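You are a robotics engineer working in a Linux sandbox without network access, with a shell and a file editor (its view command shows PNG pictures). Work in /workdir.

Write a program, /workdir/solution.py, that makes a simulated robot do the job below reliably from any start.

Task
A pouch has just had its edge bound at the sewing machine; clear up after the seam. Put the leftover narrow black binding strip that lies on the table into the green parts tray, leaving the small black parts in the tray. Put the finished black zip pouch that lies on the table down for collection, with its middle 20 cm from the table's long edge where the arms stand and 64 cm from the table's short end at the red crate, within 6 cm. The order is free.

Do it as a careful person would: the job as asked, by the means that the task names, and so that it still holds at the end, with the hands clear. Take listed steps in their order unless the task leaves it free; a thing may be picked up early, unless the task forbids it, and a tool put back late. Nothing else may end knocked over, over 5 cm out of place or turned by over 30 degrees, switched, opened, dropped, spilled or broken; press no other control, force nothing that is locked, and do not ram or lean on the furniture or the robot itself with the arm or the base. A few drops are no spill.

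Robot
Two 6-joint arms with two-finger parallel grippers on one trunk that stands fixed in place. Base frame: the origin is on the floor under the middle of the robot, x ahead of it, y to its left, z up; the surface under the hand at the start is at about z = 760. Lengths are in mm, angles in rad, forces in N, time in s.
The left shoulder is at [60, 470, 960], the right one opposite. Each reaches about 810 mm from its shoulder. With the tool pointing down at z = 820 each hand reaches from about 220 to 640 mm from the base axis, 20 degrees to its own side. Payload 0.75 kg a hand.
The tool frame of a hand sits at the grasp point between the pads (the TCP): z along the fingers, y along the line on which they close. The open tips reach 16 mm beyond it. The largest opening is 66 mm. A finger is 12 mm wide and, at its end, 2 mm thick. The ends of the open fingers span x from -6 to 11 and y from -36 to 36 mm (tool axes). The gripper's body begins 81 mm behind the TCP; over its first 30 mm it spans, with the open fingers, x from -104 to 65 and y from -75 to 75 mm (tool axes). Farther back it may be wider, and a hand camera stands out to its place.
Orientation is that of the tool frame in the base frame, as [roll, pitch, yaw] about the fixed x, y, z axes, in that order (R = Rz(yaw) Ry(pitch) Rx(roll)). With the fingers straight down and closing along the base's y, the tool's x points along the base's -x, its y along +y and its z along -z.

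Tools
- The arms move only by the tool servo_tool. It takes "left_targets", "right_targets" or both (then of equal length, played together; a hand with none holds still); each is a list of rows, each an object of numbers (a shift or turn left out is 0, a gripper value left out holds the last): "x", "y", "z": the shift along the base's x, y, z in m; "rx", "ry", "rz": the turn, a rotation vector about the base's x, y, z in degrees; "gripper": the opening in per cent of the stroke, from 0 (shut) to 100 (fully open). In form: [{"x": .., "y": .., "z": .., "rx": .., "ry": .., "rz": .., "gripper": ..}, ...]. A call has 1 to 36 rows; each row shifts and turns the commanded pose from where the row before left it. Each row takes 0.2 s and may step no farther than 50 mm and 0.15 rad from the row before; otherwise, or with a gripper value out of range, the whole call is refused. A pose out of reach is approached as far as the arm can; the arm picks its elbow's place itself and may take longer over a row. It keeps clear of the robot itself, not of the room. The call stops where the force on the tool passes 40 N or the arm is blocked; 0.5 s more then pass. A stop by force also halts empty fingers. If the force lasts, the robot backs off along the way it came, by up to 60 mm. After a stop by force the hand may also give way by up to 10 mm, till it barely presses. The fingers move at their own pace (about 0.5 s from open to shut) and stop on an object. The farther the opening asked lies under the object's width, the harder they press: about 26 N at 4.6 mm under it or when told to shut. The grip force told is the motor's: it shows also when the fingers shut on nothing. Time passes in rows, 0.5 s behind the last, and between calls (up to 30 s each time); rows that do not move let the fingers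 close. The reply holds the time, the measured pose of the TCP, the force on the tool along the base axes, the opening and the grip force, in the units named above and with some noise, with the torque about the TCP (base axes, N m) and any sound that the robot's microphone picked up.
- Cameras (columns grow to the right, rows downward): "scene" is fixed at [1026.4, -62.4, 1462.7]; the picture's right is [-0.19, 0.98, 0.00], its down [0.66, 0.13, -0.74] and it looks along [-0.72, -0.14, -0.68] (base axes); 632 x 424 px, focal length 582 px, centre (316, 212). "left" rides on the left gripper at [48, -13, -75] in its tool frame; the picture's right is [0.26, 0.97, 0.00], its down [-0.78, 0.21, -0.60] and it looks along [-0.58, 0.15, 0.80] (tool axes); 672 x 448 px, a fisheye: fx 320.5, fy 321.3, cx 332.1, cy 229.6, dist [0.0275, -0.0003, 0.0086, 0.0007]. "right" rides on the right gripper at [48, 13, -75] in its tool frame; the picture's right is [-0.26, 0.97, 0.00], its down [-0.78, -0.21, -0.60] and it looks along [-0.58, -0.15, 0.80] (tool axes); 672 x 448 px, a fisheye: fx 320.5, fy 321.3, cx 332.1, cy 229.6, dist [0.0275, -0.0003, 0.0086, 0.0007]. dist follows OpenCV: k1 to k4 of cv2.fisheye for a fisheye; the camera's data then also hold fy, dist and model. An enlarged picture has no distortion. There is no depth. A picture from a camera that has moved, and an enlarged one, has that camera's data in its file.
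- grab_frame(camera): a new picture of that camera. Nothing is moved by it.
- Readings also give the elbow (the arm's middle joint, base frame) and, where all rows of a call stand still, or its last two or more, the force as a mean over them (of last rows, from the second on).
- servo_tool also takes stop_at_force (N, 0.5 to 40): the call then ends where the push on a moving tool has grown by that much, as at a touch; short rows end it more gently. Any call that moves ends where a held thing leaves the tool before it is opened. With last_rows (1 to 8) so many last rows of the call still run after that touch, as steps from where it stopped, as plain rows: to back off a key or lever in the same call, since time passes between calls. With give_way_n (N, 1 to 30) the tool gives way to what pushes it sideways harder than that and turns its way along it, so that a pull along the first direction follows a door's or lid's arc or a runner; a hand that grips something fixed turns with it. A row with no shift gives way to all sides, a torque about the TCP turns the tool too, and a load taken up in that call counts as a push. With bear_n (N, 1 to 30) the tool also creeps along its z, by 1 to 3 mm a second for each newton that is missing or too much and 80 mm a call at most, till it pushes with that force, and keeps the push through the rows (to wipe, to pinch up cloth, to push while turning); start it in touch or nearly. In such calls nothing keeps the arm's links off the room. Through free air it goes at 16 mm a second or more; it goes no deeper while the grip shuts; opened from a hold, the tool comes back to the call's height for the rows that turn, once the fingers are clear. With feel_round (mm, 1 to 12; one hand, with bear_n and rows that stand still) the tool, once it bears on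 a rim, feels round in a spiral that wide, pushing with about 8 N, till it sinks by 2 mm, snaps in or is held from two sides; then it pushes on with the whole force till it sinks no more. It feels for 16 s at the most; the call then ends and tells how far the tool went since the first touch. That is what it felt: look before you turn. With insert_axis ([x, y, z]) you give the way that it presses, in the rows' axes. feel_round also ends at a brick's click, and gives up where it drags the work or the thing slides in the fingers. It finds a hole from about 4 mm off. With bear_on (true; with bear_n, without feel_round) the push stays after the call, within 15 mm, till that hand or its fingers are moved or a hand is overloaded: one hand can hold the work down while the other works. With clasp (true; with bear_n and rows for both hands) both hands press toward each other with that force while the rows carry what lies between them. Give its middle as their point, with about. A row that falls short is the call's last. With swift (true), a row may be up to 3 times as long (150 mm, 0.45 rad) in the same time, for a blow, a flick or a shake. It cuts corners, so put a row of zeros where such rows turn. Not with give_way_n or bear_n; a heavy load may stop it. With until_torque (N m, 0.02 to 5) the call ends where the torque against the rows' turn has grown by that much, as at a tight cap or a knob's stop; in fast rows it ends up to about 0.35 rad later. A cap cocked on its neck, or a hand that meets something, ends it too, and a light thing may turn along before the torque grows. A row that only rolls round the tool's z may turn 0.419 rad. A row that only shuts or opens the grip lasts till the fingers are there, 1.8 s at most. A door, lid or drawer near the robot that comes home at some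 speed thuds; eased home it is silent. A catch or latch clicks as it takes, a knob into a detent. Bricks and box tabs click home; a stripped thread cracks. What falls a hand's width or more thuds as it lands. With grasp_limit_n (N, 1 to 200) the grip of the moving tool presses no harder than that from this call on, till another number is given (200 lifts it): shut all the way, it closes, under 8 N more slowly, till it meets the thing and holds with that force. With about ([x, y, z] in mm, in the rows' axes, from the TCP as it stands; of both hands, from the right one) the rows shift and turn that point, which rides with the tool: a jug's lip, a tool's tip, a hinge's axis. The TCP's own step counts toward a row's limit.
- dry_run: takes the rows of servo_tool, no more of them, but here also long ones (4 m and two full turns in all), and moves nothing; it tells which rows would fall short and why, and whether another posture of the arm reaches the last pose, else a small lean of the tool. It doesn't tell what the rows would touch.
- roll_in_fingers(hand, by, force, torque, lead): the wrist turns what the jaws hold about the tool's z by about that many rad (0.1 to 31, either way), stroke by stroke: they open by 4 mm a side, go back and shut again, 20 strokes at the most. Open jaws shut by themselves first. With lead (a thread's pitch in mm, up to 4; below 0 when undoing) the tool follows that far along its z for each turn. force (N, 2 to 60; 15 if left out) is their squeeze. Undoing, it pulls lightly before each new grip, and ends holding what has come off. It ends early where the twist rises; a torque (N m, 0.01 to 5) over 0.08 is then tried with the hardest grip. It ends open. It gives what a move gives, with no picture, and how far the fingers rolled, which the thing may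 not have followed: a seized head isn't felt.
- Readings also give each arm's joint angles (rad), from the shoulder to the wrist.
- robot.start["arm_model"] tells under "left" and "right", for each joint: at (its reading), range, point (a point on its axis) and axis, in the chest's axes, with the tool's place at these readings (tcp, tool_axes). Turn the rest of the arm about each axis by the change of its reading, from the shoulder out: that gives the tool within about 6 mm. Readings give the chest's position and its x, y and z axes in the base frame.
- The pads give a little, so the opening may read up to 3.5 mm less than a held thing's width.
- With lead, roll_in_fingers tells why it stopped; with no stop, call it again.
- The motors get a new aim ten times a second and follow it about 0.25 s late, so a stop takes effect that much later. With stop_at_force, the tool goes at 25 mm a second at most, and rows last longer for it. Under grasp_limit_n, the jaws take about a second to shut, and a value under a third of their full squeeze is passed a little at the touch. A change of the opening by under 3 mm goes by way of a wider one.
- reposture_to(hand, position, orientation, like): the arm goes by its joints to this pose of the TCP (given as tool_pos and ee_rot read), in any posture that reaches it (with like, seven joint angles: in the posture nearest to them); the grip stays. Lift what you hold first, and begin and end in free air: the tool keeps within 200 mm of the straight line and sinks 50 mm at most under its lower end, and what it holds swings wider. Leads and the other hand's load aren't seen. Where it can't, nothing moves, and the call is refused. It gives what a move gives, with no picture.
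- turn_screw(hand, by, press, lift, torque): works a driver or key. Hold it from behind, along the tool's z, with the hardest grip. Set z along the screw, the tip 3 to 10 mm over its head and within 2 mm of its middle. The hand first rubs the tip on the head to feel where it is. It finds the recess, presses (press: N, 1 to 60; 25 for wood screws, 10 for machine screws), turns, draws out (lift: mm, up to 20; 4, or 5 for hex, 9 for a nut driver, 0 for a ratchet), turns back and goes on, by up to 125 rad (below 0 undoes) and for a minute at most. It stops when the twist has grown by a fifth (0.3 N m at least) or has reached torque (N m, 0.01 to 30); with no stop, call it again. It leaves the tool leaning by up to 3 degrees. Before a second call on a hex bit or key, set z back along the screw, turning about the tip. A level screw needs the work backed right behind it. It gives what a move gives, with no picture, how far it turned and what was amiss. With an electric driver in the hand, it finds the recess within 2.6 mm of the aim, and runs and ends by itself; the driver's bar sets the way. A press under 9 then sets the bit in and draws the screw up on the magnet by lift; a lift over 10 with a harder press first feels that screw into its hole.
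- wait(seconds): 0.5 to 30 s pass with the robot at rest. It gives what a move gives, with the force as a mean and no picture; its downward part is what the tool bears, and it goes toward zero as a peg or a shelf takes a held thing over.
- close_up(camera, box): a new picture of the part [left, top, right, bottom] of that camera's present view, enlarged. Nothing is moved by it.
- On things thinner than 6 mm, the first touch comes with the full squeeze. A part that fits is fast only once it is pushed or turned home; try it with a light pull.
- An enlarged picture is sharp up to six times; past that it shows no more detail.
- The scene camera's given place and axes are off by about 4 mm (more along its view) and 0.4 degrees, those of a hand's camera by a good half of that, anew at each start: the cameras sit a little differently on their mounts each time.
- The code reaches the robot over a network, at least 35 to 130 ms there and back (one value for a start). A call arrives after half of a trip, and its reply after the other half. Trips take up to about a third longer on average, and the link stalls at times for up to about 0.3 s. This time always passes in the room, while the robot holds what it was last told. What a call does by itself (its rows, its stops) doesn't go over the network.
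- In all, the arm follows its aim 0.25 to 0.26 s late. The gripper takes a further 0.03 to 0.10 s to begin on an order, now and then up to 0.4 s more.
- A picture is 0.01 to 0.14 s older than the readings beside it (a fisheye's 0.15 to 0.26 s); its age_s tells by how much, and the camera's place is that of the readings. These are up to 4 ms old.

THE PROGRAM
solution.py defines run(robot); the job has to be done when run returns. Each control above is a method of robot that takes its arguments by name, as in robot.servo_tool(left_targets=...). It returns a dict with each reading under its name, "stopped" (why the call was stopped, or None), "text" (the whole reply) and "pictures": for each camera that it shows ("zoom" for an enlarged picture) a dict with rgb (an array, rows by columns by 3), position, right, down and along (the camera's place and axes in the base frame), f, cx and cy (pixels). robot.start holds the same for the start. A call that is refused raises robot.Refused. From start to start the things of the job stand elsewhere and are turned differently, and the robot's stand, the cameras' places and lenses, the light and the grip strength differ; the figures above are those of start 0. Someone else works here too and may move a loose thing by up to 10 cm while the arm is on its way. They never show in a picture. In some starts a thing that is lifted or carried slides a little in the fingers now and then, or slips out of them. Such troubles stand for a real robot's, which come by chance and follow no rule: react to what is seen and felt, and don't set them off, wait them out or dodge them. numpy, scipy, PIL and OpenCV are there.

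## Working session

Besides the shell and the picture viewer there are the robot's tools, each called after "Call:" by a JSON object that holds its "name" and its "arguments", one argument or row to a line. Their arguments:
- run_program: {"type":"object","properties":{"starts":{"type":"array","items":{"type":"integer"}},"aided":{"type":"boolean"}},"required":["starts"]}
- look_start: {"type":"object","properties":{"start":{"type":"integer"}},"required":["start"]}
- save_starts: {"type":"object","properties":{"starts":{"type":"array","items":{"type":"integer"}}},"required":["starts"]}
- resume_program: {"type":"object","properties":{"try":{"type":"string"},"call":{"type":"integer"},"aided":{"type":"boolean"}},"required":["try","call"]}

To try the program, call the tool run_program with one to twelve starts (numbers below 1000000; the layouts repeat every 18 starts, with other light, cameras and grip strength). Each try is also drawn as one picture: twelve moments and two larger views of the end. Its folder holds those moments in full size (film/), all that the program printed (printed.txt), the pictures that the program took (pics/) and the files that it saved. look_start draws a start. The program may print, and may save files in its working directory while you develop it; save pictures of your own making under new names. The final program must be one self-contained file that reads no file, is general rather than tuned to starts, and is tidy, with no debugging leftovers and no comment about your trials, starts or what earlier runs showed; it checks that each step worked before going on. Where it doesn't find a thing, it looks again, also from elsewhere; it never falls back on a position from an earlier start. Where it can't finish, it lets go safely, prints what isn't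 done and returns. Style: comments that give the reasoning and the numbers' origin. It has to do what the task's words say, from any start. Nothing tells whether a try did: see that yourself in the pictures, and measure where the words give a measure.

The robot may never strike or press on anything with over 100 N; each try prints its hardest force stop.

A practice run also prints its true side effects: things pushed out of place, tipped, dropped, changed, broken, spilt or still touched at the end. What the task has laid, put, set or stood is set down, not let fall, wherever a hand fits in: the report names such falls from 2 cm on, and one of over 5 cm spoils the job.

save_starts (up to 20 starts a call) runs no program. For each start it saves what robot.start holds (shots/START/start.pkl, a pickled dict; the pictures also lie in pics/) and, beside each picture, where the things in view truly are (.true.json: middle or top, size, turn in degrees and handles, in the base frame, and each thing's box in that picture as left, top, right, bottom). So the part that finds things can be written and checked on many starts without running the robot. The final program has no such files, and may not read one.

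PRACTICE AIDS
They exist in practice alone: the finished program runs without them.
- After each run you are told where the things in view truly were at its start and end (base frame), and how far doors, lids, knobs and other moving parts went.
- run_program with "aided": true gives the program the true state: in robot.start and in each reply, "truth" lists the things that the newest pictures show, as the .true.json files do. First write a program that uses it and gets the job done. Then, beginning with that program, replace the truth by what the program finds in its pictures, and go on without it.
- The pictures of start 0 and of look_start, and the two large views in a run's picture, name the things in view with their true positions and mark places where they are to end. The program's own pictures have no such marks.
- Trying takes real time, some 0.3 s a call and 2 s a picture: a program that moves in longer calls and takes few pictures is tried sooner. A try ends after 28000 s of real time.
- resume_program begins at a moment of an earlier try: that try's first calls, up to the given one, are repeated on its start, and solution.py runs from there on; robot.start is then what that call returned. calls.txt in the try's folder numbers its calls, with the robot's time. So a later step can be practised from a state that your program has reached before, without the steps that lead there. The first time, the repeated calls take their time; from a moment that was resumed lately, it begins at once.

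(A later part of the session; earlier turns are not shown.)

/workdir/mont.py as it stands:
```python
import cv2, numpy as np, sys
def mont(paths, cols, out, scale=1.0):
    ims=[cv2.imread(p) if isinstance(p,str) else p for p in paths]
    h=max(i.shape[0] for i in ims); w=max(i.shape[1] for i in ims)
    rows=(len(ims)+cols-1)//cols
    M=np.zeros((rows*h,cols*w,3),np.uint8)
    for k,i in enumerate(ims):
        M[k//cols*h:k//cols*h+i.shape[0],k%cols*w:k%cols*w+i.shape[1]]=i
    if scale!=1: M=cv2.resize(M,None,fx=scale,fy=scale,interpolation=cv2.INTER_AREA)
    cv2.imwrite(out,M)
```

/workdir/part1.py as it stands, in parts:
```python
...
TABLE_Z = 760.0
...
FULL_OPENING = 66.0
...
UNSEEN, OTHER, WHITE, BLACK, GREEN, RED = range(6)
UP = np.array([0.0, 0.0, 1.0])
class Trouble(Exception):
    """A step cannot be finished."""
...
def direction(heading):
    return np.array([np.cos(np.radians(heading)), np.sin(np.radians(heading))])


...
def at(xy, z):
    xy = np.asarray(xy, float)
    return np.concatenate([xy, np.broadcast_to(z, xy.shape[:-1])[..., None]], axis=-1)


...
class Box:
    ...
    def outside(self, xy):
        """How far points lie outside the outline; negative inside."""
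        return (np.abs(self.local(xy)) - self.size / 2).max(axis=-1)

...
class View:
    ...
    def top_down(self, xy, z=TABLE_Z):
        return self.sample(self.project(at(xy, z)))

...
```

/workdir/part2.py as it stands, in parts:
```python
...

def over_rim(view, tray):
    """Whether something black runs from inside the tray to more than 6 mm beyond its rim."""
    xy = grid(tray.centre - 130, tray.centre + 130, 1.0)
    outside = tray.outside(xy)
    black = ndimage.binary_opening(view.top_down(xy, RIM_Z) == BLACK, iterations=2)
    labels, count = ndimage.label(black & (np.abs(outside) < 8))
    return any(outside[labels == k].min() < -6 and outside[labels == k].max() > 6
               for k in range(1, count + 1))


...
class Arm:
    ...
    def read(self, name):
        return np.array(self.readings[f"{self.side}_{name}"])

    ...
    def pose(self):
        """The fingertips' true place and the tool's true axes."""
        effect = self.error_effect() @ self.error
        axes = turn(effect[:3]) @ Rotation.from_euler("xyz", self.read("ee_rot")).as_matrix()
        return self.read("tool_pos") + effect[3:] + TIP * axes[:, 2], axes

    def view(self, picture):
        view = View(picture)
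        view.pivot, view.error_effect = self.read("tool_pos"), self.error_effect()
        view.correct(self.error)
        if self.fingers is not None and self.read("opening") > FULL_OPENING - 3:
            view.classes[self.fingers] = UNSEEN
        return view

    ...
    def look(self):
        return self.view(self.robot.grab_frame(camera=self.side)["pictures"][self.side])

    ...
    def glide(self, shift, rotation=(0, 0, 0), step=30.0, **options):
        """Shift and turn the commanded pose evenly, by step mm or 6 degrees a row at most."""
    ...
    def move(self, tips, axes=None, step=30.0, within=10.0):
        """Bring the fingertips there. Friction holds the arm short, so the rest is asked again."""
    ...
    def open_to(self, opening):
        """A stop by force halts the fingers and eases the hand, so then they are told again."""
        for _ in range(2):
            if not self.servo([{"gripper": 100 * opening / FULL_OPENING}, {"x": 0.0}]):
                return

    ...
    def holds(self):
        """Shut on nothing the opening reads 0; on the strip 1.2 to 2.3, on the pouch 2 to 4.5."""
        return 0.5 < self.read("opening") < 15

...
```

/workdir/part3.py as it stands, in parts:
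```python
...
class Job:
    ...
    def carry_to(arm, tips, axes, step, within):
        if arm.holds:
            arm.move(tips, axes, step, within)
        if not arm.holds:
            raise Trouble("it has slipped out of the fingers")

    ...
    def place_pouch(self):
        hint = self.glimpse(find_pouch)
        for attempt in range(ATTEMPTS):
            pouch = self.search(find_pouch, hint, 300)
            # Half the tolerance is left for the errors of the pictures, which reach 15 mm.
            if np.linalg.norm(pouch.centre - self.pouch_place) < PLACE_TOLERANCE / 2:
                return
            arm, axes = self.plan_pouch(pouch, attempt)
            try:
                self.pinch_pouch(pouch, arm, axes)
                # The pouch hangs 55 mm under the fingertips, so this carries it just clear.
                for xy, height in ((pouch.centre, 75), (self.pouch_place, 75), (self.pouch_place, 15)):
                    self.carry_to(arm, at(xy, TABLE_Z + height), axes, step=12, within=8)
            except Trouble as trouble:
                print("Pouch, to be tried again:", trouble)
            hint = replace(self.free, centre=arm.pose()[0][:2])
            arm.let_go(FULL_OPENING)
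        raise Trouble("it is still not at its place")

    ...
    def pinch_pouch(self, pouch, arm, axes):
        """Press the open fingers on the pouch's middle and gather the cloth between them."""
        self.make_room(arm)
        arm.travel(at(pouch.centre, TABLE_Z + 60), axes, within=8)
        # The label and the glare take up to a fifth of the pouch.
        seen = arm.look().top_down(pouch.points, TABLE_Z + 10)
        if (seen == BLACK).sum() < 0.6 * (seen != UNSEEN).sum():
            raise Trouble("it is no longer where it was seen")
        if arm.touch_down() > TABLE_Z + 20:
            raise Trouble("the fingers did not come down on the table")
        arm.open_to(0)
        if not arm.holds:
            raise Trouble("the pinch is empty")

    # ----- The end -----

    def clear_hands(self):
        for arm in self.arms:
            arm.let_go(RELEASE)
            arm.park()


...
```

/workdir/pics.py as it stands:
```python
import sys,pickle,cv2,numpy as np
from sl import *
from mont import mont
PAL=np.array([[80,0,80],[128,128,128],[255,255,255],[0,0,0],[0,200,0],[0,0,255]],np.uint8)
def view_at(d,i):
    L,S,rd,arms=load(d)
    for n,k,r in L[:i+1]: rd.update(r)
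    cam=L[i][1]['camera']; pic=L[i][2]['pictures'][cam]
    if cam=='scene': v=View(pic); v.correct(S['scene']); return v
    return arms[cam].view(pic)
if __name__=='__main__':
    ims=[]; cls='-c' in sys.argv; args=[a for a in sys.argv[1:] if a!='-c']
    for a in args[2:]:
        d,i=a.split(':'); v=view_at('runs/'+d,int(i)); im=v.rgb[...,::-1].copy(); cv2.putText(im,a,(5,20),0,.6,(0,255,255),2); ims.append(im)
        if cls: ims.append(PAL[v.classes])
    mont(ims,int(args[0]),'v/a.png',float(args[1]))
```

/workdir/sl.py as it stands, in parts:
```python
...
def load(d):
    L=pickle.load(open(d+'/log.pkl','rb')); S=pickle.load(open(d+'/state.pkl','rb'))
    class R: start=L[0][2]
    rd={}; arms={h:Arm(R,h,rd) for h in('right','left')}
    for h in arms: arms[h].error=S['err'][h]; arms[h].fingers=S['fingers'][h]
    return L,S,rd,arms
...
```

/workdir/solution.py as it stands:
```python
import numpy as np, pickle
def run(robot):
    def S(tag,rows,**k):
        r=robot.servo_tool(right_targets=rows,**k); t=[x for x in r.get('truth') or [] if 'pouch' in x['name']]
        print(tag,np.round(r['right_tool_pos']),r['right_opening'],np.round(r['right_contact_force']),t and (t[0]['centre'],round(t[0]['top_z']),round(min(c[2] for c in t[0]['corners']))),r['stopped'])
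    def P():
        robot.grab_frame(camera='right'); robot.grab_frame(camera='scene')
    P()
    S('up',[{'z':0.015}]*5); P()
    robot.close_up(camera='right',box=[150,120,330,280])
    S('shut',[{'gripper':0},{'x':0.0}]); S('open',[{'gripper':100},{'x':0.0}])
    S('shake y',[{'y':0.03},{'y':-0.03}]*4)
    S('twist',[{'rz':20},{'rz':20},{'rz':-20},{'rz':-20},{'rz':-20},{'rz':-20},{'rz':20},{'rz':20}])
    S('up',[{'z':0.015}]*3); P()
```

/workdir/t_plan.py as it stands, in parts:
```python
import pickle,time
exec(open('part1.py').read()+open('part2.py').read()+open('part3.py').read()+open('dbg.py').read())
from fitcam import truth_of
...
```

```bash
cd /workdir && cat > t_ring.py <<'EOF'
from pics import *
def frac(v,tips,dz):
    v.position=v.position+[0,0,dz]; o=[]
    for r in (110,120,130,140,150,165):
        ring=tips[:2]+r*direction(np.arange(0,360,5)).T; s=v.top_down(ring); o.append(f'{(s==BLACK).sum()}/{(s!=UNSEEN).sum()}')
    v.position=v.position-[0,0,dz]; return o
d='runs/011_start126'; L,S,rd,arms=load(d)
for i,hs in((75,(70,85,100,120)),(53,(None,)),(82,(None,))):
    rd.clear()
    for n,k,r in L[:i+1]: rd.update(r)
    v=view_at(d,i); tips=arms['right'].pose()[0]
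    for h in hs: print(i,h,tips.round(),frac(v,tips,0 if h is None else 760+h-tips[2]))
EOF
python t_ring.py
```

```text
75 70 [ 375. -152. 1066.] ['38/42', '34/38', '34/38', '28/37', '24/35', '23/34']
75 85 [ 375. -152. 1066.] ['39/43', '35/39', '35/39', '35/39', '27/37', '24/35']
75 100 [ 375. -152. 1066.] ['40/44', '37/41', '35/39', '35/39', '33/37', '25/35']
75 120 [ 375. -152. 1066.] ['39/46', '40/44', '37/41', '36/40', '34/38', '33/37']
53 None [ 575. -446.  821.] ['22/38', '12/38', '2/35', '0/35', '0/34', '0/32']
82 None [ 404. -191.  820.] ['25/38', '16/38', '10/36', '3/35', '0/34', '0/32']
```

```bash
cd /workdir && python - <<'EOF'
s=open('part3.py').read()
s=s.replace("""                    self.carry_to(arm, at(xy, TABLE_Z + height), axes, step=12, within=8)
            except""","""                    self.carry_to(arm, at(xy, TABLE_Z + height), axes, step=12, within=8)
                self.release_pouch(arm)
            except""")
s=s.replace("""    # ----- The end -----
""","""    def release_pouch(self, arm):
        \"\"\"Open the hand and see that the pouch stays down, for cloth can catch on a fingertip.

        Lying, only its corners reach 140 mm from its middle. Lifted towards the camera, it hides
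        three quarters of that ring of table.
        \"\"\"
        ring = self.pouch_place + 140 * direction(np.arange(0, 360, 5)).T
        ring = ring[self.tray.outside(ring) > 0]
        arm.open_to(FULL_OPENING)
        for shakes in range(1, 5):
            arm.move(at(self.pouch_place, TABLE_Z + 70), step=12, within=8)
            if black_share(arm.look(), ring) < 0.4:
                return
            # Shaken off from so low, it lies on the table already and cannot fall.
            arm.move(at(self.pouch_place, TABLE_Z + 40), step=12, within=8)
            for way in [-1, 1] * shakes:
                arm.glide([70 * way, 0, 0], UP * 17 * way)
        raise Trouble("it clings to the fingers")

    # ----- The end -----
""")
s=s.replace("""        seen = arm.look().top_down(pouch.points, TABLE_Z + 10)
        if (seen == BLACK).sum() < 0.6 * (seen != UNSEEN).sum():
""","""        if black_share(arm.look(), pouch.points) < 0.6:
""")
open('part3.py','w').write(s)
s=open('part2.py').read()
s=s.replace("""def over_rim(view, tray):""","""def black_share(view, xy):
    \"\"\"Of those of these points on the table that the picture shows, the share that is black.\"\"\"
    seen = view.top_down(xy)
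    return (seen == BLACK).sum() / max((seen != UNSEEN).sum(), 1)


def over_rim(view, tray):""")
s=s.replace("""on the pouch 2 to 4.5.\"\"\"
        return 0.5 < self.read("opening") < 15""","""on the pouch 2 to 18.\"\"\"
        return 0.5 < self.read("opening") < 25""")
open('part2.py','w').write(s)
EOF
cat part1.py part2.py part3.py dbg.py > solution.py; python -c "import ast;ast.parse(open('solution.py').read())"
```

```text
(no output)
```

Call:
{"name": "run_program", "arguments": {
  "starts": [128,130,132,133,135,137,138,140],
  "aided": true
}}

```text
start 128: the program ran to its end; ended at 115 s after 77 calls; force stops 0; side effects: none; picture: runs/014_start128/film.png
truly, at the start (base frame, mm): binding strip at the needle middle [498.0, -19.0, 761.0]; green parts tray middle [515.0, 164.0, 775.0], turned 166.0 degrees; pouch at the needle middle [570.0, -340.0, 766.0]; table back strip top [382.0, -30.0, 760.0], turned 90.0 degrees; black strap slider middle [441.0, 156.0, 766.0], turned -9.0 degrees; black strap slider middle [454.0, 207.0, 766.0], turned -120.0 degrees; black strap slider middle [489.0, 144.0, 766.0], turned -46.0 degrees; black strap slider middle [502.0, 194.0, 766.0], turned -157.0 degrees; black strap slider middle [538.0, 131.0, 766.0], turned -83.0 degrees; black strap slider middle [551.0, 182.0, 766.0], turned 166.0 degrees
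truly, at the end (base frame, mm): binding strip at the needle middle [502.0, 165.0, 774.0]; green parts tray middle [515.0, 164.0, 775.0], turned 166.0 degrees; pouch at the needle middle [437.0, -95.0, 765.0]; table back strip top [382.0, -30.0, 760.0], turned 90.0 degrees; hand brush middle [518.0, 409.0, 799.0], turned 90.0 degrees; red thread cone middle [610.0, 465.0, 890.0], turned 90.0 degrees; black strap slider middle [454.0, 207.0, 766.0], turned -120.0 degrees; black strap slider middle [502.0, 194.0, 766.0], turned -157.0 degrees; black strap slider middle [441.0, 156.0, 766.0], turned -9.0 degrees; black strap slider middle [489.0, 144.0, 766.0], turned -46.0 degrees; black strap slider middle [551.0, 182.0, 766.0], turned 166.0 degrees; black strap slider middle [538.0, 131.0, 766.0], turned -83.0 degrees
truly, parts that move: presser foot lifter turns from 0 (shut) to 85 (open) degrees: 84.5 at the start, 84.5 to 84.5 on the way, 84.5 at the end; bobbin winder spindle turns from 0 (shut) to 360 (open) degrees: 0 at the start, 0 to 0 on the way, 0 at the end; bobbin winder latch turns from -35 (shut) to 10 (open) degrees: -35 at the start, -35 to -35 on the way, -35 at the end; needle lamp switch turns from -40 (shut) to 40 (open) degrees: -40 at the start, -40 to -40 on the way, -40 at the end; presser foot slides from 0 (shut) to 14 (open) mm: 11.7 at the start, 11.7 to 11.7 on the way, 11.7 at the end; walking foot slides from -10 (shut) to 10 (open) mm: 0 at the start, 0 to 0 on the way, 0 at the end; foot pressure knob turns from -180 (shut) to 180 (open) degrees: 0 at the start, 0 to 0 on the way, 0 at the end; bobbin cover plate slides from 0 (shut) to 58 (open) mm: 0 at the start, 0 to 0 on the way, 0 at the end

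start 130: the program ran to its end; ended at 197 s after 135 calls; force stops 1, the hardest at 40 N; side effects: hand brush tipped; picture: runs/014_start130/film.png
truly, at the start (base frame, mm): binding strip at the needle middle [498.0, -19.0, 761.0]; green parts tray middle [497.0, 141.0, 775.0], turned -97.0 degrees; pouch at the needle middle [570.0, -340.0, 766.0]; table back strip top [382.0, -30.0, 760.0], turned 90.0 degrees; black strap slider middle [469.0, 124.0, 766.0], turned -60.0 degrees; black strap slider middle [475.0, 174.0, 766.0], turned -97.0 degrees; black strap slider middle [463.0, 75.0, 766.0], turned -23.0 degrees; hand brush middle [382.0, 348.0, 799.0], turned 90.0 degrees; black strap slider middle [520.0, 118.0, 766.0], turned 51.0 degrees; black strap slider middle [526.0, 168.0, 766.0], turned 14.0 degrees; black strap slider middle [515.0, 68.0, 766.0], turned 88.0 degrees
truly, at the end (base frame, mm): binding strip at the needle middle [488.0, 142.0, 770.0]; green parts tray middle [497.0, 141.0, 775.0], turned -97.0 degrees; pouch at the needle middle [435.0, -95.0, 765.0]; table back strip top [382.0, -30.0, 760.0], turned 90.0 degrees; hand brush middle [429.0, 354.0, 787.0], turned 88.0 degrees; red thread cone middle [610.0, 465.0, 890.0], turned 90.0 degrees; black strap slider middle [475.0, 174.0, 766.0], turned -97.0 degrees; black strap slider middle [526.0, 168.0, 766.0], turned 14.0 degrees; black strap slider middle [469.0, 124.0, 766.0], turned -60.0 degrees; black strap slider middle [521.0, 118.0, 766.0], turned 51.0 degrees
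truly, parts that move: presser foot lifter turns from 0 (shut) to 85 (open) degrees: 84.5 at the start, 84.5 to 84.5 on the way, 84.5 at the end; bobbin winder spindle turns from 0 (shut) to 360 (open) degrees: 0 at the start, 0 to 0 on the way, 0 at the end; bobbin winder latch turns from -35 (shut) to 10 (open) degrees: -35 at the start, -35 to -35 on the way, -35 at the end; needle lamp switch turns from -40 (shut) to 40 (open) degrees: -40 at the start, -40 to -40 on the way, -40 at the end; handwheel turns from 0 (shut) to 360 (open) degrees: 0 at the start, 0 to 0 on the way, 0 at the end; presser foot slides from 0 (shut) to 14 (open) mm: 11.7 at the start, 11.7 to 11.7 on the way, 11.7 at the end; walking foot slides from -10 (shut) to 10 (open) mm: 0 at the start, 0 to 0 on the way, 0 at the end; foot pressure knob turns from -180 (shut) to 180 (open) degrees: 0 at the start, 0 to 0 on the way, 0 at the end

start 132: the program ran to its end; ended at 235 s after 146 calls; force stops 2, the hardest at 40 N; side effects: none; picture: runs/014_start132/film.png
truly, at the start (base frame, mm): binding strip at the needle middle [498.0, -19.0, 761.0]; green parts tray middle [474.0, 137.0, 775.0], turned -119.0 degrees; pouch at the needle middle [570.0, -340.0, 766.0]; table back strip top [382.0, -30.0, 760.0], turned 90.0 degrees; black strap slider middle [463.0, 63.0, 766.0], turned 66.0 degrees; black strap slider middle [417.0, 88.0, 766.0], turned -45.0 degrees; black strap slider middle [442.0, 132.0, 766.0], turned -82.0 degrees; black strap slider middle [466.0, 176.0, 766.0], turned -119.0 degrees; black strap slider middle [487.0, 107.0, 766.0], turned 29.0 degrees; black strap slider middle [511.0, 151.0, 766.0], turned -8.0 degrees; presser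 foot lifter middle [765.0, -105.0, 902.0], turned to 84.5 degrees (shut 0.0, open 85.0); hand brush middle [452.0, 409.0, 799.0], turned 90.0 degrees
truly, at the end (base frame, mm): binding strip at the needle middle [471.0, 139.0, 771.0]; green parts tray middle [474.0, 137.0, 775.0], turned -119.0 degrees; pouch at the needle middle [444.0, -87.0, 765.0]; table back strip top [382.0, -30.0, 760.0], turned 90.0 degrees; hand brush middle [452.0, 409.0, 799.0], turned 90.0 degrees; red thread cone middle [610.0, 465.0, 890.0], turned 90.0 degrees; black strap slider middle [466.0, 176.0, 766.0], turned -119.0 degrees; black strap slider middle [441.0, 133.0, 766.0], turned -82.0 degrees; black strap slider middle [511.0, 151.0, 766.0], turned -8.0 degrees; black strap slider middle [417.0, 89.0, 766.0], turned -45.0 degrees; black strap slider middle [486.0, 107.0, 766.0], turned 29.0 degrees
truly, parts that move: presser foot lifter turns from 0 (shut) to 85 (open) degrees: 84.5 at the start, 84.5 to 84.5 on the way, 84.5 at the end; bobbin winder spindle turns from 0 (shut) to 360 (open) degrees: 0 at the start, 0 to 0 on the way, 0 at the end; bobbin winder latch turns from -35 (shut) to 10 (open) degrees: -35 at the start, -35 to -35 on the way, -35 at the end; needle lamp switch turns from -40 (shut) to 40 (open) degrees: -40 at the start, -40 to -40 on the way, -40 at the end; handwheel turns from 0 (shut) to 360 (open) degrees: 0 at the start, 0 to 0 on the way, 0 at the end; presser foot slides from 0 (shut) to 14 (open) mm: 11.7 at the start, 11.7 to 11.7 on the way, 11.7 at the end; needle bar slides from -1 (shut) to 34 (open) mm: 0 at the start, 0 to 0 on the way, 0 at the end; foot pressure knob turns from -180 (shut) to 180 (open) degrees: 0 at the start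, 0 to 0 on the way, 0 at the end

start 133: the program ran to its end; ended at 122 s after 80 calls; force stops 0; side effects: none; picture: runs/014_start133/film.png
truly, at the start (base frame, mm): binding strip at the needle middle [548.0, -69.0, 761.0]; green parts tray middle [502.0, 83.0, 775.0], turned -128.0 degrees; pouch at the needle middle [620.0, -390.0, 766.0]; table back strip top [432.0, -80.0, 760.0], turned 90.0 degrees; black strap slider middle [469.0, 83.0, 766.0], turned -91.0 degrees; black strap slider middle [439.0, 44.0, 766.0], turned -54.0 degrees; black strap slider middle [500.0, 123.0, 766.0], turned -128.0 degrees; black strap slider middle [510.0, 51.0, 766.0], turned 20.0 degrees; black strap slider middle [480.0, 12.0, 766.0], turned 57.0 degrees; black strap slider middle [541.0, 91.0, 766.0], turned -17.0 degrees; hand brush middle [552.0, 359.0, 799.0], turned 90.0 degrees; red thread cone middle [660.0, 415.0, 890.0], turned 90.0 degrees
truly, at the end (base frame, mm): binding strip at the needle middle [500.0, 85.0, 769.0]; green parts tray middle [502.0, 83.0, 775.0], turned -128.0 degrees; pouch at the needle middle [492.0, -139.0, 765.0]; table back strip top [432.0, -80.0, 760.0], turned 90.0 degrees; hand brush middle [552.0, 359.0, 799.0], turned 90.0 degrees; red thread cone middle [660.0, 415.0, 890.0], turned 90.0 degrees; black strap slider middle [500.0, 123.0, 766.0], turned -128.0 degrees; black strap slider middle [465.0, 82.0, 766.0], turned -90.0 degrees
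truly, parts that move: presser foot lifter turns from 0 (shut) to 85 (open) degrees: 84.5 at the start, 84.5 to 84.5 on the way, 84.5 at the end; presser foot slides from 0 (shut) to 14 (open) mm: 11.7 at the start, 11.7 to 11.7 on the way, 11.7 at the end; needle bar slides from -1 (shut) to 34 (open) mm: 0 at the start, 0 to 0 on the way, 0 at the end; walking foot slides from -10 (shut) to 10 (open) mm: 0 at the start, 0 to 0 on the way, 0 at the end; bobbin winder spindle turns from 0 (shut) to 360 (open) degrees: 0 at the start, 0 to 0 on the way, 0 at the end; bobbin winder latch turns from -35 (shut) to 10 (open) degrees: -35 at the start, -35 to -35 on the way, -35 at the end; needle lamp switch turns from -40 (shut) to 40 (open) degrees: -40 at the start, -40 to -40 on the way, -40 at the end; handwheel turns from 0 (shut) to 360 (open) degrees: 0 at the start, 0 to 0 on the way, 0 at the end

start 135: the program ran to its end; ended at 170 s after 110 calls; force stops 0; side effects: none; picture: runs/014_start135/film.png
truly, at the start (base frame, mm): binding strip at the needle middle [498.0, -119.0, 761.0]; green parts tray middle [412.0, 116.0, 775.0], turned 11.0 degrees; pouch at the needle middle [570.0, -440.0, 766.0]; table back strip top [382.0, -130.0, 760.0], turned 90.0 degrees; black strap slider middle [378.0, 136.0, 766.0], turned 122.0 degrees; black strap slider middle [388.0, 85.0, 766.0], turned 11.0 degrees; black strap slider middle [427.0, 145.0, 766.0], turned 159.0 degrees; black strap slider middle [437.0, 94.0, 766.0], turned 48.0 degrees; black strap slider middle [476.0, 155.0, 766.0], turned -164.0 degrees; black strap slider middle [486.0, 104.0, 766.0], turned 85.0 degrees; hand brush middle [382.0, 424.0, 799.0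], turned 90.0 degrees; red thread cone middle [610.0, 365.0, 890.0], turned 90.0 degrees
truly, at the end (base frame, mm): binding strip at the needle middle [414.0, 108.0, 772.0]; green parts tray middle [412.0, 116.0, 775.0], turned 11.0 degrees; pouch at the needle middle [441.0, -186.0, 765.0]; table back strip top [382.0, -130.0, 760.0], turned 90.0 degrees; hand brush middle [382.0, 424.0, 799.0], turned 90.0 degrees; red thread cone middle [610.0, 365.0, 890.0], turned 90.0 degrees; black strap slider middle [378.0, 136.0, 766.0], turned 122.0 degrees; black strap slider middle [427.0, 145.0, 766.0], turned 159.0 degrees; black strap slider middle [476.0, 155.0, 766.0], turned -164.0 degrees; black strap slider middle [388.0, 85.0, 766.0], turned 11.0 degrees; black strap slider middle [437.0, 94.0, 766.0], turned 48.0 degrees; black strap slider middle [486.0, 104.0, 766.0], turned 85.0 degrees
truly, parts that move: bobbin winder latch turns from -35 (shut) to 10 (open) degrees: -35 at the start, -35 to -35 on the way, -35 at the end; bobbin winder spindle turns from 0 (shut) to 360 (open) degrees: 0 at the start, 0 to 0 on the way, 0 at the end; presser foot lifter turns from 0 (shut) to 85 (open) degrees: 84.5 at the start, 84.5 to 84.5 on the way, 84.5 at the end; foot pressure knob turns from -180 (shut) to 180 (open) degrees: 0 at the start, 0 to 0 on the way, 0 at the end; presser foot slides from 0 (shut) to 14 (open) mm: 11.7 at the start, 11.7 to 11.7 on the way, 11.7 at the end; needle lamp switch turns from -40 (shut) to 40 (open) degrees: -40 at the start, -40 to -40 on the way, -40 at the end; bobbin cover plate slides from 0 (shut) to 58 (open) mm: 0 at the start, 0 to 0 on the way, 0 at the end; needle bar slides from -1 (shut) to 34 (open) mm: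 0 at the start, 0 to 0 on the way, 0 at the end

start 137: the program ran to its end; ended at 116 s after 72 calls; force stops 0; side effects: none; picture: runs/014_start137/film.png
truly, at the start (base frame, mm): binding strip at the needle middle [498.0, -19.0, 761.0]; green parts tray middle [429.0, 117.0, 775.0], turned -4.0 degrees; pouch at the needle middle [570.0, -340.0, 766.0]; table back strip top [382.0, -30.0, 760.0], turned 90.0 degrees; black strap slider middle [397.0, 93.0, 766.0], turned -4.0 degrees; black strap slider middle [447.0, 90.0, 766.0], turned 33.0 degrees; black strap slider middle [401.0, 145.0, 766.0], turned 107.0 degrees; black strap slider middle [497.0, 86.0, 766.0], turned 70.0 degrees; black strap slider middle [451.0, 141.0, 766.0], turned 144.0 degrees; black strap slider middle [501.0, 138.0, 766.0], turned -179.0 degrees; presser foot lifter middle [765.0, -105.0, 902.0], turned to 84.5 degrees (shut 0.0, open 85.0)
truly, at the end (base frame, mm): binding strip at the needle middle [428.0, 103.0, 770.0]; green parts tray middle [429.0, 117.0, 775.0], turned -4.0 degrees; pouch at the needle middle [437.0, -85.0, 766.0]; table back strip top [382.0, -30.0, 760.0], turned 90.0 degrees; hand brush middle [382.0, 517.0, 799.0], turned 90.0 degrees; red thread cone middle [610.0, 465.0, 890.0], turned 90.0 degrees; black strap slider middle [401.0, 146.0, 766.0], turned 106.0 degrees; black strap slider middle [451.0, 141.0, 766.0], turned 144.0 degrees; black strap slider middle [501.0, 138.0, 766.0], turned -179.0 degrees; black strap slider middle [397.0, 93.0, 766.0], turned -4.0 degrees; black strap slider middle [447.0, 90.0, 766.0], turned 33.0 degrees; black strap slider middle [497.0, 86.0, 766.0], turned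 70.0 degrees
truly, parts that move: presser foot lifter turns from 0 (shut) to 85 (open) degrees: 84.5 at the start, 84.5 to 84.5 on the way, 84.5 at the end; presser foot slides from 0 (shut) to 14 (open) mm: 11.7 at the start, 11.7 to 11.7 on the way, 11.7 at the end; foot pressure knob turns from -180 (shut) to 180 (open) degrees: 0 at the start, 0 to 0 on the way, 0 at the end; bobbin cover plate slides from 0 (shut) to 58 (open) mm: 0 at the start, 0 to 0 on the way, 0 at the end; needle lamp switch turns from -40 (shut) to 40 (open) degrees: -40 at the start, -40 to -40 on the way, -40 at the end; bobbin winder spindle turns from 0 (shut) to 360 (open) degrees: 0 at the start, 0 to 0 on the way, 0 at the end; bobbin winder latch turns from -35 (shut) to 10 (open) degrees: -35 at the start, -35 to -35 on the way, -35 at the end

start 138: the program ran to its end; ended at 111 s after 75 calls; force stops 0; side effects: none; picture: runs/014_start138/film.png
truly, at the start (base frame, mm): binding strip at the needle middle [498.0, -119.0, 761.0]; green parts tray middle [507.0, 40.0, 775.0], turned 10.0 degrees; pouch at the needle middle [570.0, -440.0, 766.0]; table back strip top [382.0, -130.0, 760.0], turned 90.0 degrees; black strap slider middle [473.0, 60.0, 766.0], turned 121.0 degrees; black strap slider middle [482.0, 9.0, 766.0], turned 10.0 degrees; black strap slider middle [522.0, 69.0, 766.0], turned 158.0 degrees; black strap slider middle [531.0, 18.0, 766.0], turned 47.0 degrees; black strap slider middle [571.0, 78.0, 766.0], turned -165.0 degrees; black strap slider middle [581.0, 27.0, 766.0], turned 84.0 degrees; hand brush middle [507.0, 309.0, 799.0], turned 90.0 degrees; red thread cone middle [610.0, 365.0, 890.0], turned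 90.0 degrees; presser foot lifter middle [765.0, -205.0, 902.0], turned to 84.5 degrees (shut 0.0, open 85.0)
truly, at the end (base frame, mm): binding strip at the needle middle [508.0, 35.0, 772.0]; green parts tray middle [507.0, 40.0, 775.0], turned 10.0 degrees; pouch at the needle middle [441.0, -185.0, 765.0]; table back strip top [382.0, -130.0, 760.0], turned 90.0 degrees; hand brush middle [507.0, 309.0, 799.0], turned 90.0 degrees; red thread cone middle [610.0, 365.0, 890.0], turned 90.0 degrees
truly, parts that move: presser foot lifter turns from 0 (shut) to 85 (open) degrees: 84.5 at the start, 84.5 to 84.5 on the way, 84.5 at the end; bobbin winder latch turns from -35 (shut) to 10 (open) degrees: -35 at the start, -35 to -35 on the way, -35 at the end; bobbin winder spindle turns from 0 (shut) to 360 (open) degrees: 0 at the start, 0 to 0 on the way, 0 at the end; foot pressure knob turns from -180 (shut) to 180 (open) degrees: 0 at the start, 0 to 0 on the way, 0 at the end; presser foot slides from 0 (shut) to 14 (open) mm: 11.7 at the start, 11.7 to 11.7 on the way, 11.7 at the end; needle lamp switch turns from -40 (shut) to 40 (open) degrees: -40 at the start, -40 to -40 on the way, -40 at the end; bobbin cover plate slides from 0 (shut) to 58 (open) mm: 0 at the start, 0 to 0 on the way, 0 at the end; handwheel turns from 0 (shut) to 360 (open) degrees: 0 at the start, 0 to 0 on the way, 0 at the end

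start 140: the program ran to its end; ended at 160 s after 108 calls; force stops 0; side effects: none; picture: runs/014_start140/film.png
truly, at the start (base frame, mm): binding strip at the needle middle [498.0, -69.0, 761.0]; green parts tray middle [428.0, 86.0, 775.0], turned -12.0 degrees; pouch at the needle middle [570.0, -390.0, 766.0]; table back strip top [382.0, -80.0, 760.0], turned 90.0 degrees; black strap slider middle [404.0, 118.0, 766.0], turned 99.0 degrees; black strap slider middle [393.0, 67.0, 766.0], turned -12.0 degrees; black strap slider middle [453.0, 107.0, 766.0], turned 136.0 degrees; black strap slider middle [442.0, 56.0, 766.0], turned 25.0 degrees; black strap slider middle [502.0, 97.0, 766.0], turned 173.0 degrees; black strap slider middle [491.0, 46.0, 766.0], turned 62.0 degrees; hand brush middle [436.0, 359.0, 799.0], turned 90.0 degrees; presser foot lifter middle [765.0, -155.0, 902.0], turned to 84.5 degrees (shut 0.0, open 85.0); red thread cone middle [610.0, 415.0, 890.0], turned 90.0 degrees
truly, at the end (base frame, mm): binding strip at the needle middle [425.0, 77.0, 771.0]; green parts tray middle [428.0, 86.0, 775.0], turned -12.0 degrees; pouch at the needle middle [437.0, -136.0, 765.0]; table back strip top [382.0, -80.0, 760.0], turned 90.0 degrees; hand brush middle [436.0, 359.0, 799.0], turned 90.0 degrees; red thread cone middle [610.0, 415.0, 890.0], turned 90.0 degrees; black strap slider middle [404.0, 118.0, 766.0], turned 99.0 degrees; black strap slider middle [453.0, 107.0, 766.0], turned 136.0 degrees; black strap slider middle [393.0, 67.0, 766.0], turned -12.0 degrees; black strap slider middle [502.0, 97.0, 766.0], turned 173.0 degrees; black strap slider middle [442.0, 56.0, 766.0],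 turned 25.0 degrees
truly, parts that move: presser foot lifter turns from 0 (shut) to 85 (open) degrees: 84.5 at the start, 84.5 to 84.5 on the way, 84.5 at the end; foot pressure knob turns from -180 (shut) to 180 (open) degrees: 0 at the start, 0 to 0 on the way, 0 at the end; presser foot slides from 0 (shut) to 14 (open) mm: 11.7 at the start, 11.7 to 11.7 on the way, 11.7 at the end; needle lamp switch turns from -40 (shut) to 40 (open) degrees: -40 at the start, -40 to -40 on the way, -40 at the end; bobbin cover plate slides from 0 (shut) to 58 (open) mm: 0 at the start, 0 to 0 on the way, 0 at the end; needle bar slides from -1 (shut) to 34 (open) mm: 0 at the start, 0 to 0 on the way, 0 at the end; bobbin winder spindle turns from 0 (shut) to 360 (open) degrees: 0 at the start, 0 to 0 on the way, 0 at the end; bobbin winder latch turns from -35 (shut) to 10 (open) degrees: -35 at the start, -35 to -35 on the way, -35 at the end
```

```bash
cd /workdir; python summ.py 014; cat runs/014_*/printed.txt; cut -c1-210 runs/014_start130/notes.txt | grep -v '^ '
```

```text
128 L2:
  [32] l s0,h-5,l35,0,to tray open 1.7 hang [-101   -1  -35] [ 65  -3 -45] end [-108    2  794] [ 85  -7 764] top 795 o1.7 in=True
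  [64] pouch open 11.2 off [-13.   5.] top 789 stops []
130 L4:
  [26] l s0,h-5,l40,0,to tray open 1.6 hang [-96 -31 -44] [ 67   0 -39] end [-115  -18  796] [ 79  -8 770] top 796 o1.6 in=False
  [54] l s-40,Th-96,l0,0,to table open 1.6 in=False
  [91] l s0,h-132,l0,0,to tray open 1.7 hang [-84  -9  -9] [ 95 -11 -34] end [-96  -8 764] [ 97 -15 768] top 776 o1.7 in=True
  [122] pouch open 3.8 off [-15.   5.] top 792 stops [90]
132 L6:
  [36] l s0,h-5,l35,0,to tray open 1.9 hang [-98 -14 -51] [ 54  15 -45] end [-115   -8  798] [ 75   7 768] top 799 o1.4 in=False
  [64] l s-40,Th-116,l0,0,to table open 1.5 in=False
  [102] l s0,h-134,l0,0,to tray open 2.3 hang [-88   6  -4] [ 89  -5 -37] end [-96   4 764] [ 96  -8 766] top 780 o2.3 in=True
  [133] pouch open 5.1 off [-6. 13.] top 789 stops [35, 101]
133 L7:
  [27] r s0,h-6,l40,0,to tray open 2.0 hang [-94 -14 -34] [ 74  31 -23] end [-96 -14 766] [ 92  32 764] top 775 o2.0 in=True
  [67] pouch open 3.3 off [-8. 11.] top 792 stops []
135 L9:
  [26] r s0,h-5,l5,0,to table open 2.1 in=False
  [60] l s0,h-13,l5,0,to tray open 1.5 hang [-87  -7 -23] [ 80 -11 -46] end [-96  -6 764] [ 96 -14 764] top 783 o1.5 in=True
  [95] pouch open 3.8 off [-9. 14.] top 792 stops []
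137 L11:
  [26] l s0,h-4,l35,0,to tray open 2.3 hang [-96  -6 -40] [ 65 -34 -45] end [-96  -7 765] [ 93 -39 768] top 777 o2.3 in=True
  [59] pouch open 3.9 off [-13.  15.] top 792 stops []
138 L12:
  [27] r s0,h-5,l30,16,to tray open 1.2 hang [-87  -9 -40] [ 83  25 -23] end [-96 -13 764] [ 93  18 768] top 784 o1.2 in=True
  [60] pouch open 4.6 off [-9. 15.] top 792 stops []
140 L14:
  [24] r s0,h-6,l10,0,to table open 2.1 in=False
  [60] l s0,h-27,l15,0,to tray open 1.7 hang [-87 -15 -31] [ 83 -12 -39] end [-96 -12 764] [ 97 -12 767] top 779 o1.7 in=True
  [95] pouch open 12.0 off [-13.  14.] top 792 stops []
[10] calibrate .. from 10 -> True Box([494. 143.],82.8) [445.2 -97.1] cpu13.7
[10] survey from 0 -> None cpu15.0
[10] glimpse find_strip from 10 -> Patch([496. -18.],-4,a3892,w22,True) cpu0.5
[10] plan Patch([496. -18.],-4,a3892,w22,True) from 10 -> Carry(left,[496. -17.],s0,h-4,l35,0,to tray[494. 143.]h-97) cpu0.0
[13] search find_strip Patch([496. -18.],-4,a3892,w22,True) 170 left from 10 -> Patch([502. -31.],-4,a3836,w20,True) cpu0.4
[13] plan Patch([502. -31.],-4,a3836,w20,True) from 13 -> Carry(left,[502. -31.],s0,h-5,l40,0,to tray[494. 143.]h-97) cpu0.0
[15] look_at_tray left from 13 -> view Box([492. 147.],83.1) cpu0.7
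[19] strip_under_hand Patch([502. -31.],-4,a3836,w20,True) Grip(arm=<<run_path>.Arm object at 0x7fb38dbc6990>, point=array([502.20128405, -30.80500379]), heading=np.float64(-4.872172115235038), shift=0, in_tray
[26] pinch_strip Patch([502. -31.],-4,a3836,w20,True) Carry(left,[502. -31.],s0,h-5,l40,0,to tray[492. 147.]h-97) 0 from 15 -> None cpu0.3
[33] tray_has_moved from 30 -> False Box([492. 147.],83.1) cpu1.0
[37] lay_strip Patch([502. -31.],-4,a3836,w20,True) Carry(left,[502. -31.],s0,h-5,l40,0,to tray[492. 147.]h-97) from 26 -> Carry(left,[502. -31.],s0,h-5,l40,0,to tray[492. 147.]h-97) cpu1.1
[44] look_at_tray from 41 -> view Box([491. 143.],84.2) cpu0.8
[44] strip_is_in from 41 -> False cpu0.9
[46] search find_strip Box([485. 150.],-110.0) 170 left from 44 -> Patch([484. 171.],-97,a3752,w24,True) cpu0.3
[46] plan Patch([484. 171.],-97,a3752,w24,True) from 46 -> Carry(left,[489. 207.],s-40,Th-96,l0,0,to table[360. 180.]h-120) cpu1.8
[50] strip_under_hand Patch([484. 171.],-97,a3752,w24,True) Grip(arm=<<run_path>.Arm object at 0x7fb38dbc6990>, point=array([489.25359696, 206.82682957]), heading=np.float64(-96.3754226196838), shift=-40, in_tr
[54] pinch_strip Patch([484. 171.],-97,a3752,w24,True) Carry(left,[489. 207.],s-40,Th-96,l0,0,to table[360. 180.]h-120) 1 from 46 -> None cpu0.4
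[61] tray_has_moved from 58 -> False Box([491. 143.],84.2) cpu1.2
[65] lay_strip Patch([484. 171.],-97,a3752,w24,True) Carry(left,[489. 207.],s-40,Th-96,l0,0,to table[360. 180.]h-120) from 54 -> Carry(left,[489. 207.],s-40,Th-96,l0,0,to table[360. 180.]h-120) cpu1.3
[71] look_at_tray from 69 -> view Box([498. 147.],85.0) cpu0.8
[71] strip_is_in from 69 -> False cpu0.9
[74] search find_strip Box([370. 216.],-132.9) 170 left from 71 -> Patch([346. 189.],50,a2736,w22,True) cpu0.4
[74] plan Patch([346. 189.],50,a2736,w22,True) from 74 -> Carry(left,[348. 189.],s0,h-132,l0,0,to tray[498. 147.]h-95) cpu0.0
[77] look_at_tray left from 74 -> view Box([492. 146.],81.6) cpu0.8
[81] strip_under_hand Patch([346. 189.],50,a2736,w22,True) Grip(arm=<<run_path>.Arm object at 0x7fb38dbc6990>, point=array([348.19426074, 188.62050561]), heading=np.float64(-132.2502705934147), shift=0, in_tray
[91] pinch_strip Patch([346. 189.],50,a2736,w22,True) Carry(left,[348. 189.],s0,h-132,l0,0,to tray[492. 146.]h-98) 2 from 77 -> None cpu0.4
[97] tray_has_moved from 94 -> False Box([492. 146.],81.6) cpu1.1
[101] lay_strip Patch([346. 189.],50,a2736,w22,True) Carry(left,[348. 189.],s0,h-132,l0,0,to tray[492. 146.]h-98) from 91 -> Carry(left,[348. 189.],s0,h-132,l0,0,to tray[492. 146.]h-98) cpu1.2
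[107] look_at_tray from 105 -> view Box([497. 156.],83.9) cpu0.7
[107] strip_is_in from 105 -> True cpu0.9
[107] stow_strip from 10 -> None cpu12.4
[107] glimpse find_pouch from 107 -> Patch([ 571. -349.],-4,a42404,w196,True) cpu0.4
[110] search find_pouch Patch([ 571. -349.],-4,a42404,w196,True) 300 from 107 -> Patch([ 568. -347.],-11,a44060,w201,True) cpu0.4
[110] plan_pouch Patch([ 568. -347.],-11,a44060,w201,True) 0 from 110 -> (<<run_path>.Arm object at 0x7fb38dbb9940>, array([[-1.,  0.,  0.],
[122] pinch_pouch Patch([ 568. -347.],-11,a44060,w201,True) right [[-1.  0.  0.]
[131] release_pouch right from 127 -> None cpu0.2
[134] search find_pouch Box([446. -97.],0.1) 300 from 132 -> Patch([ 438. -102.],-4,a43940,w198,True) cpu0.4
[134] place_pouch from 107 -> None cpu1.7
[135] clear_hands from 134 -> None cpu0.0
```

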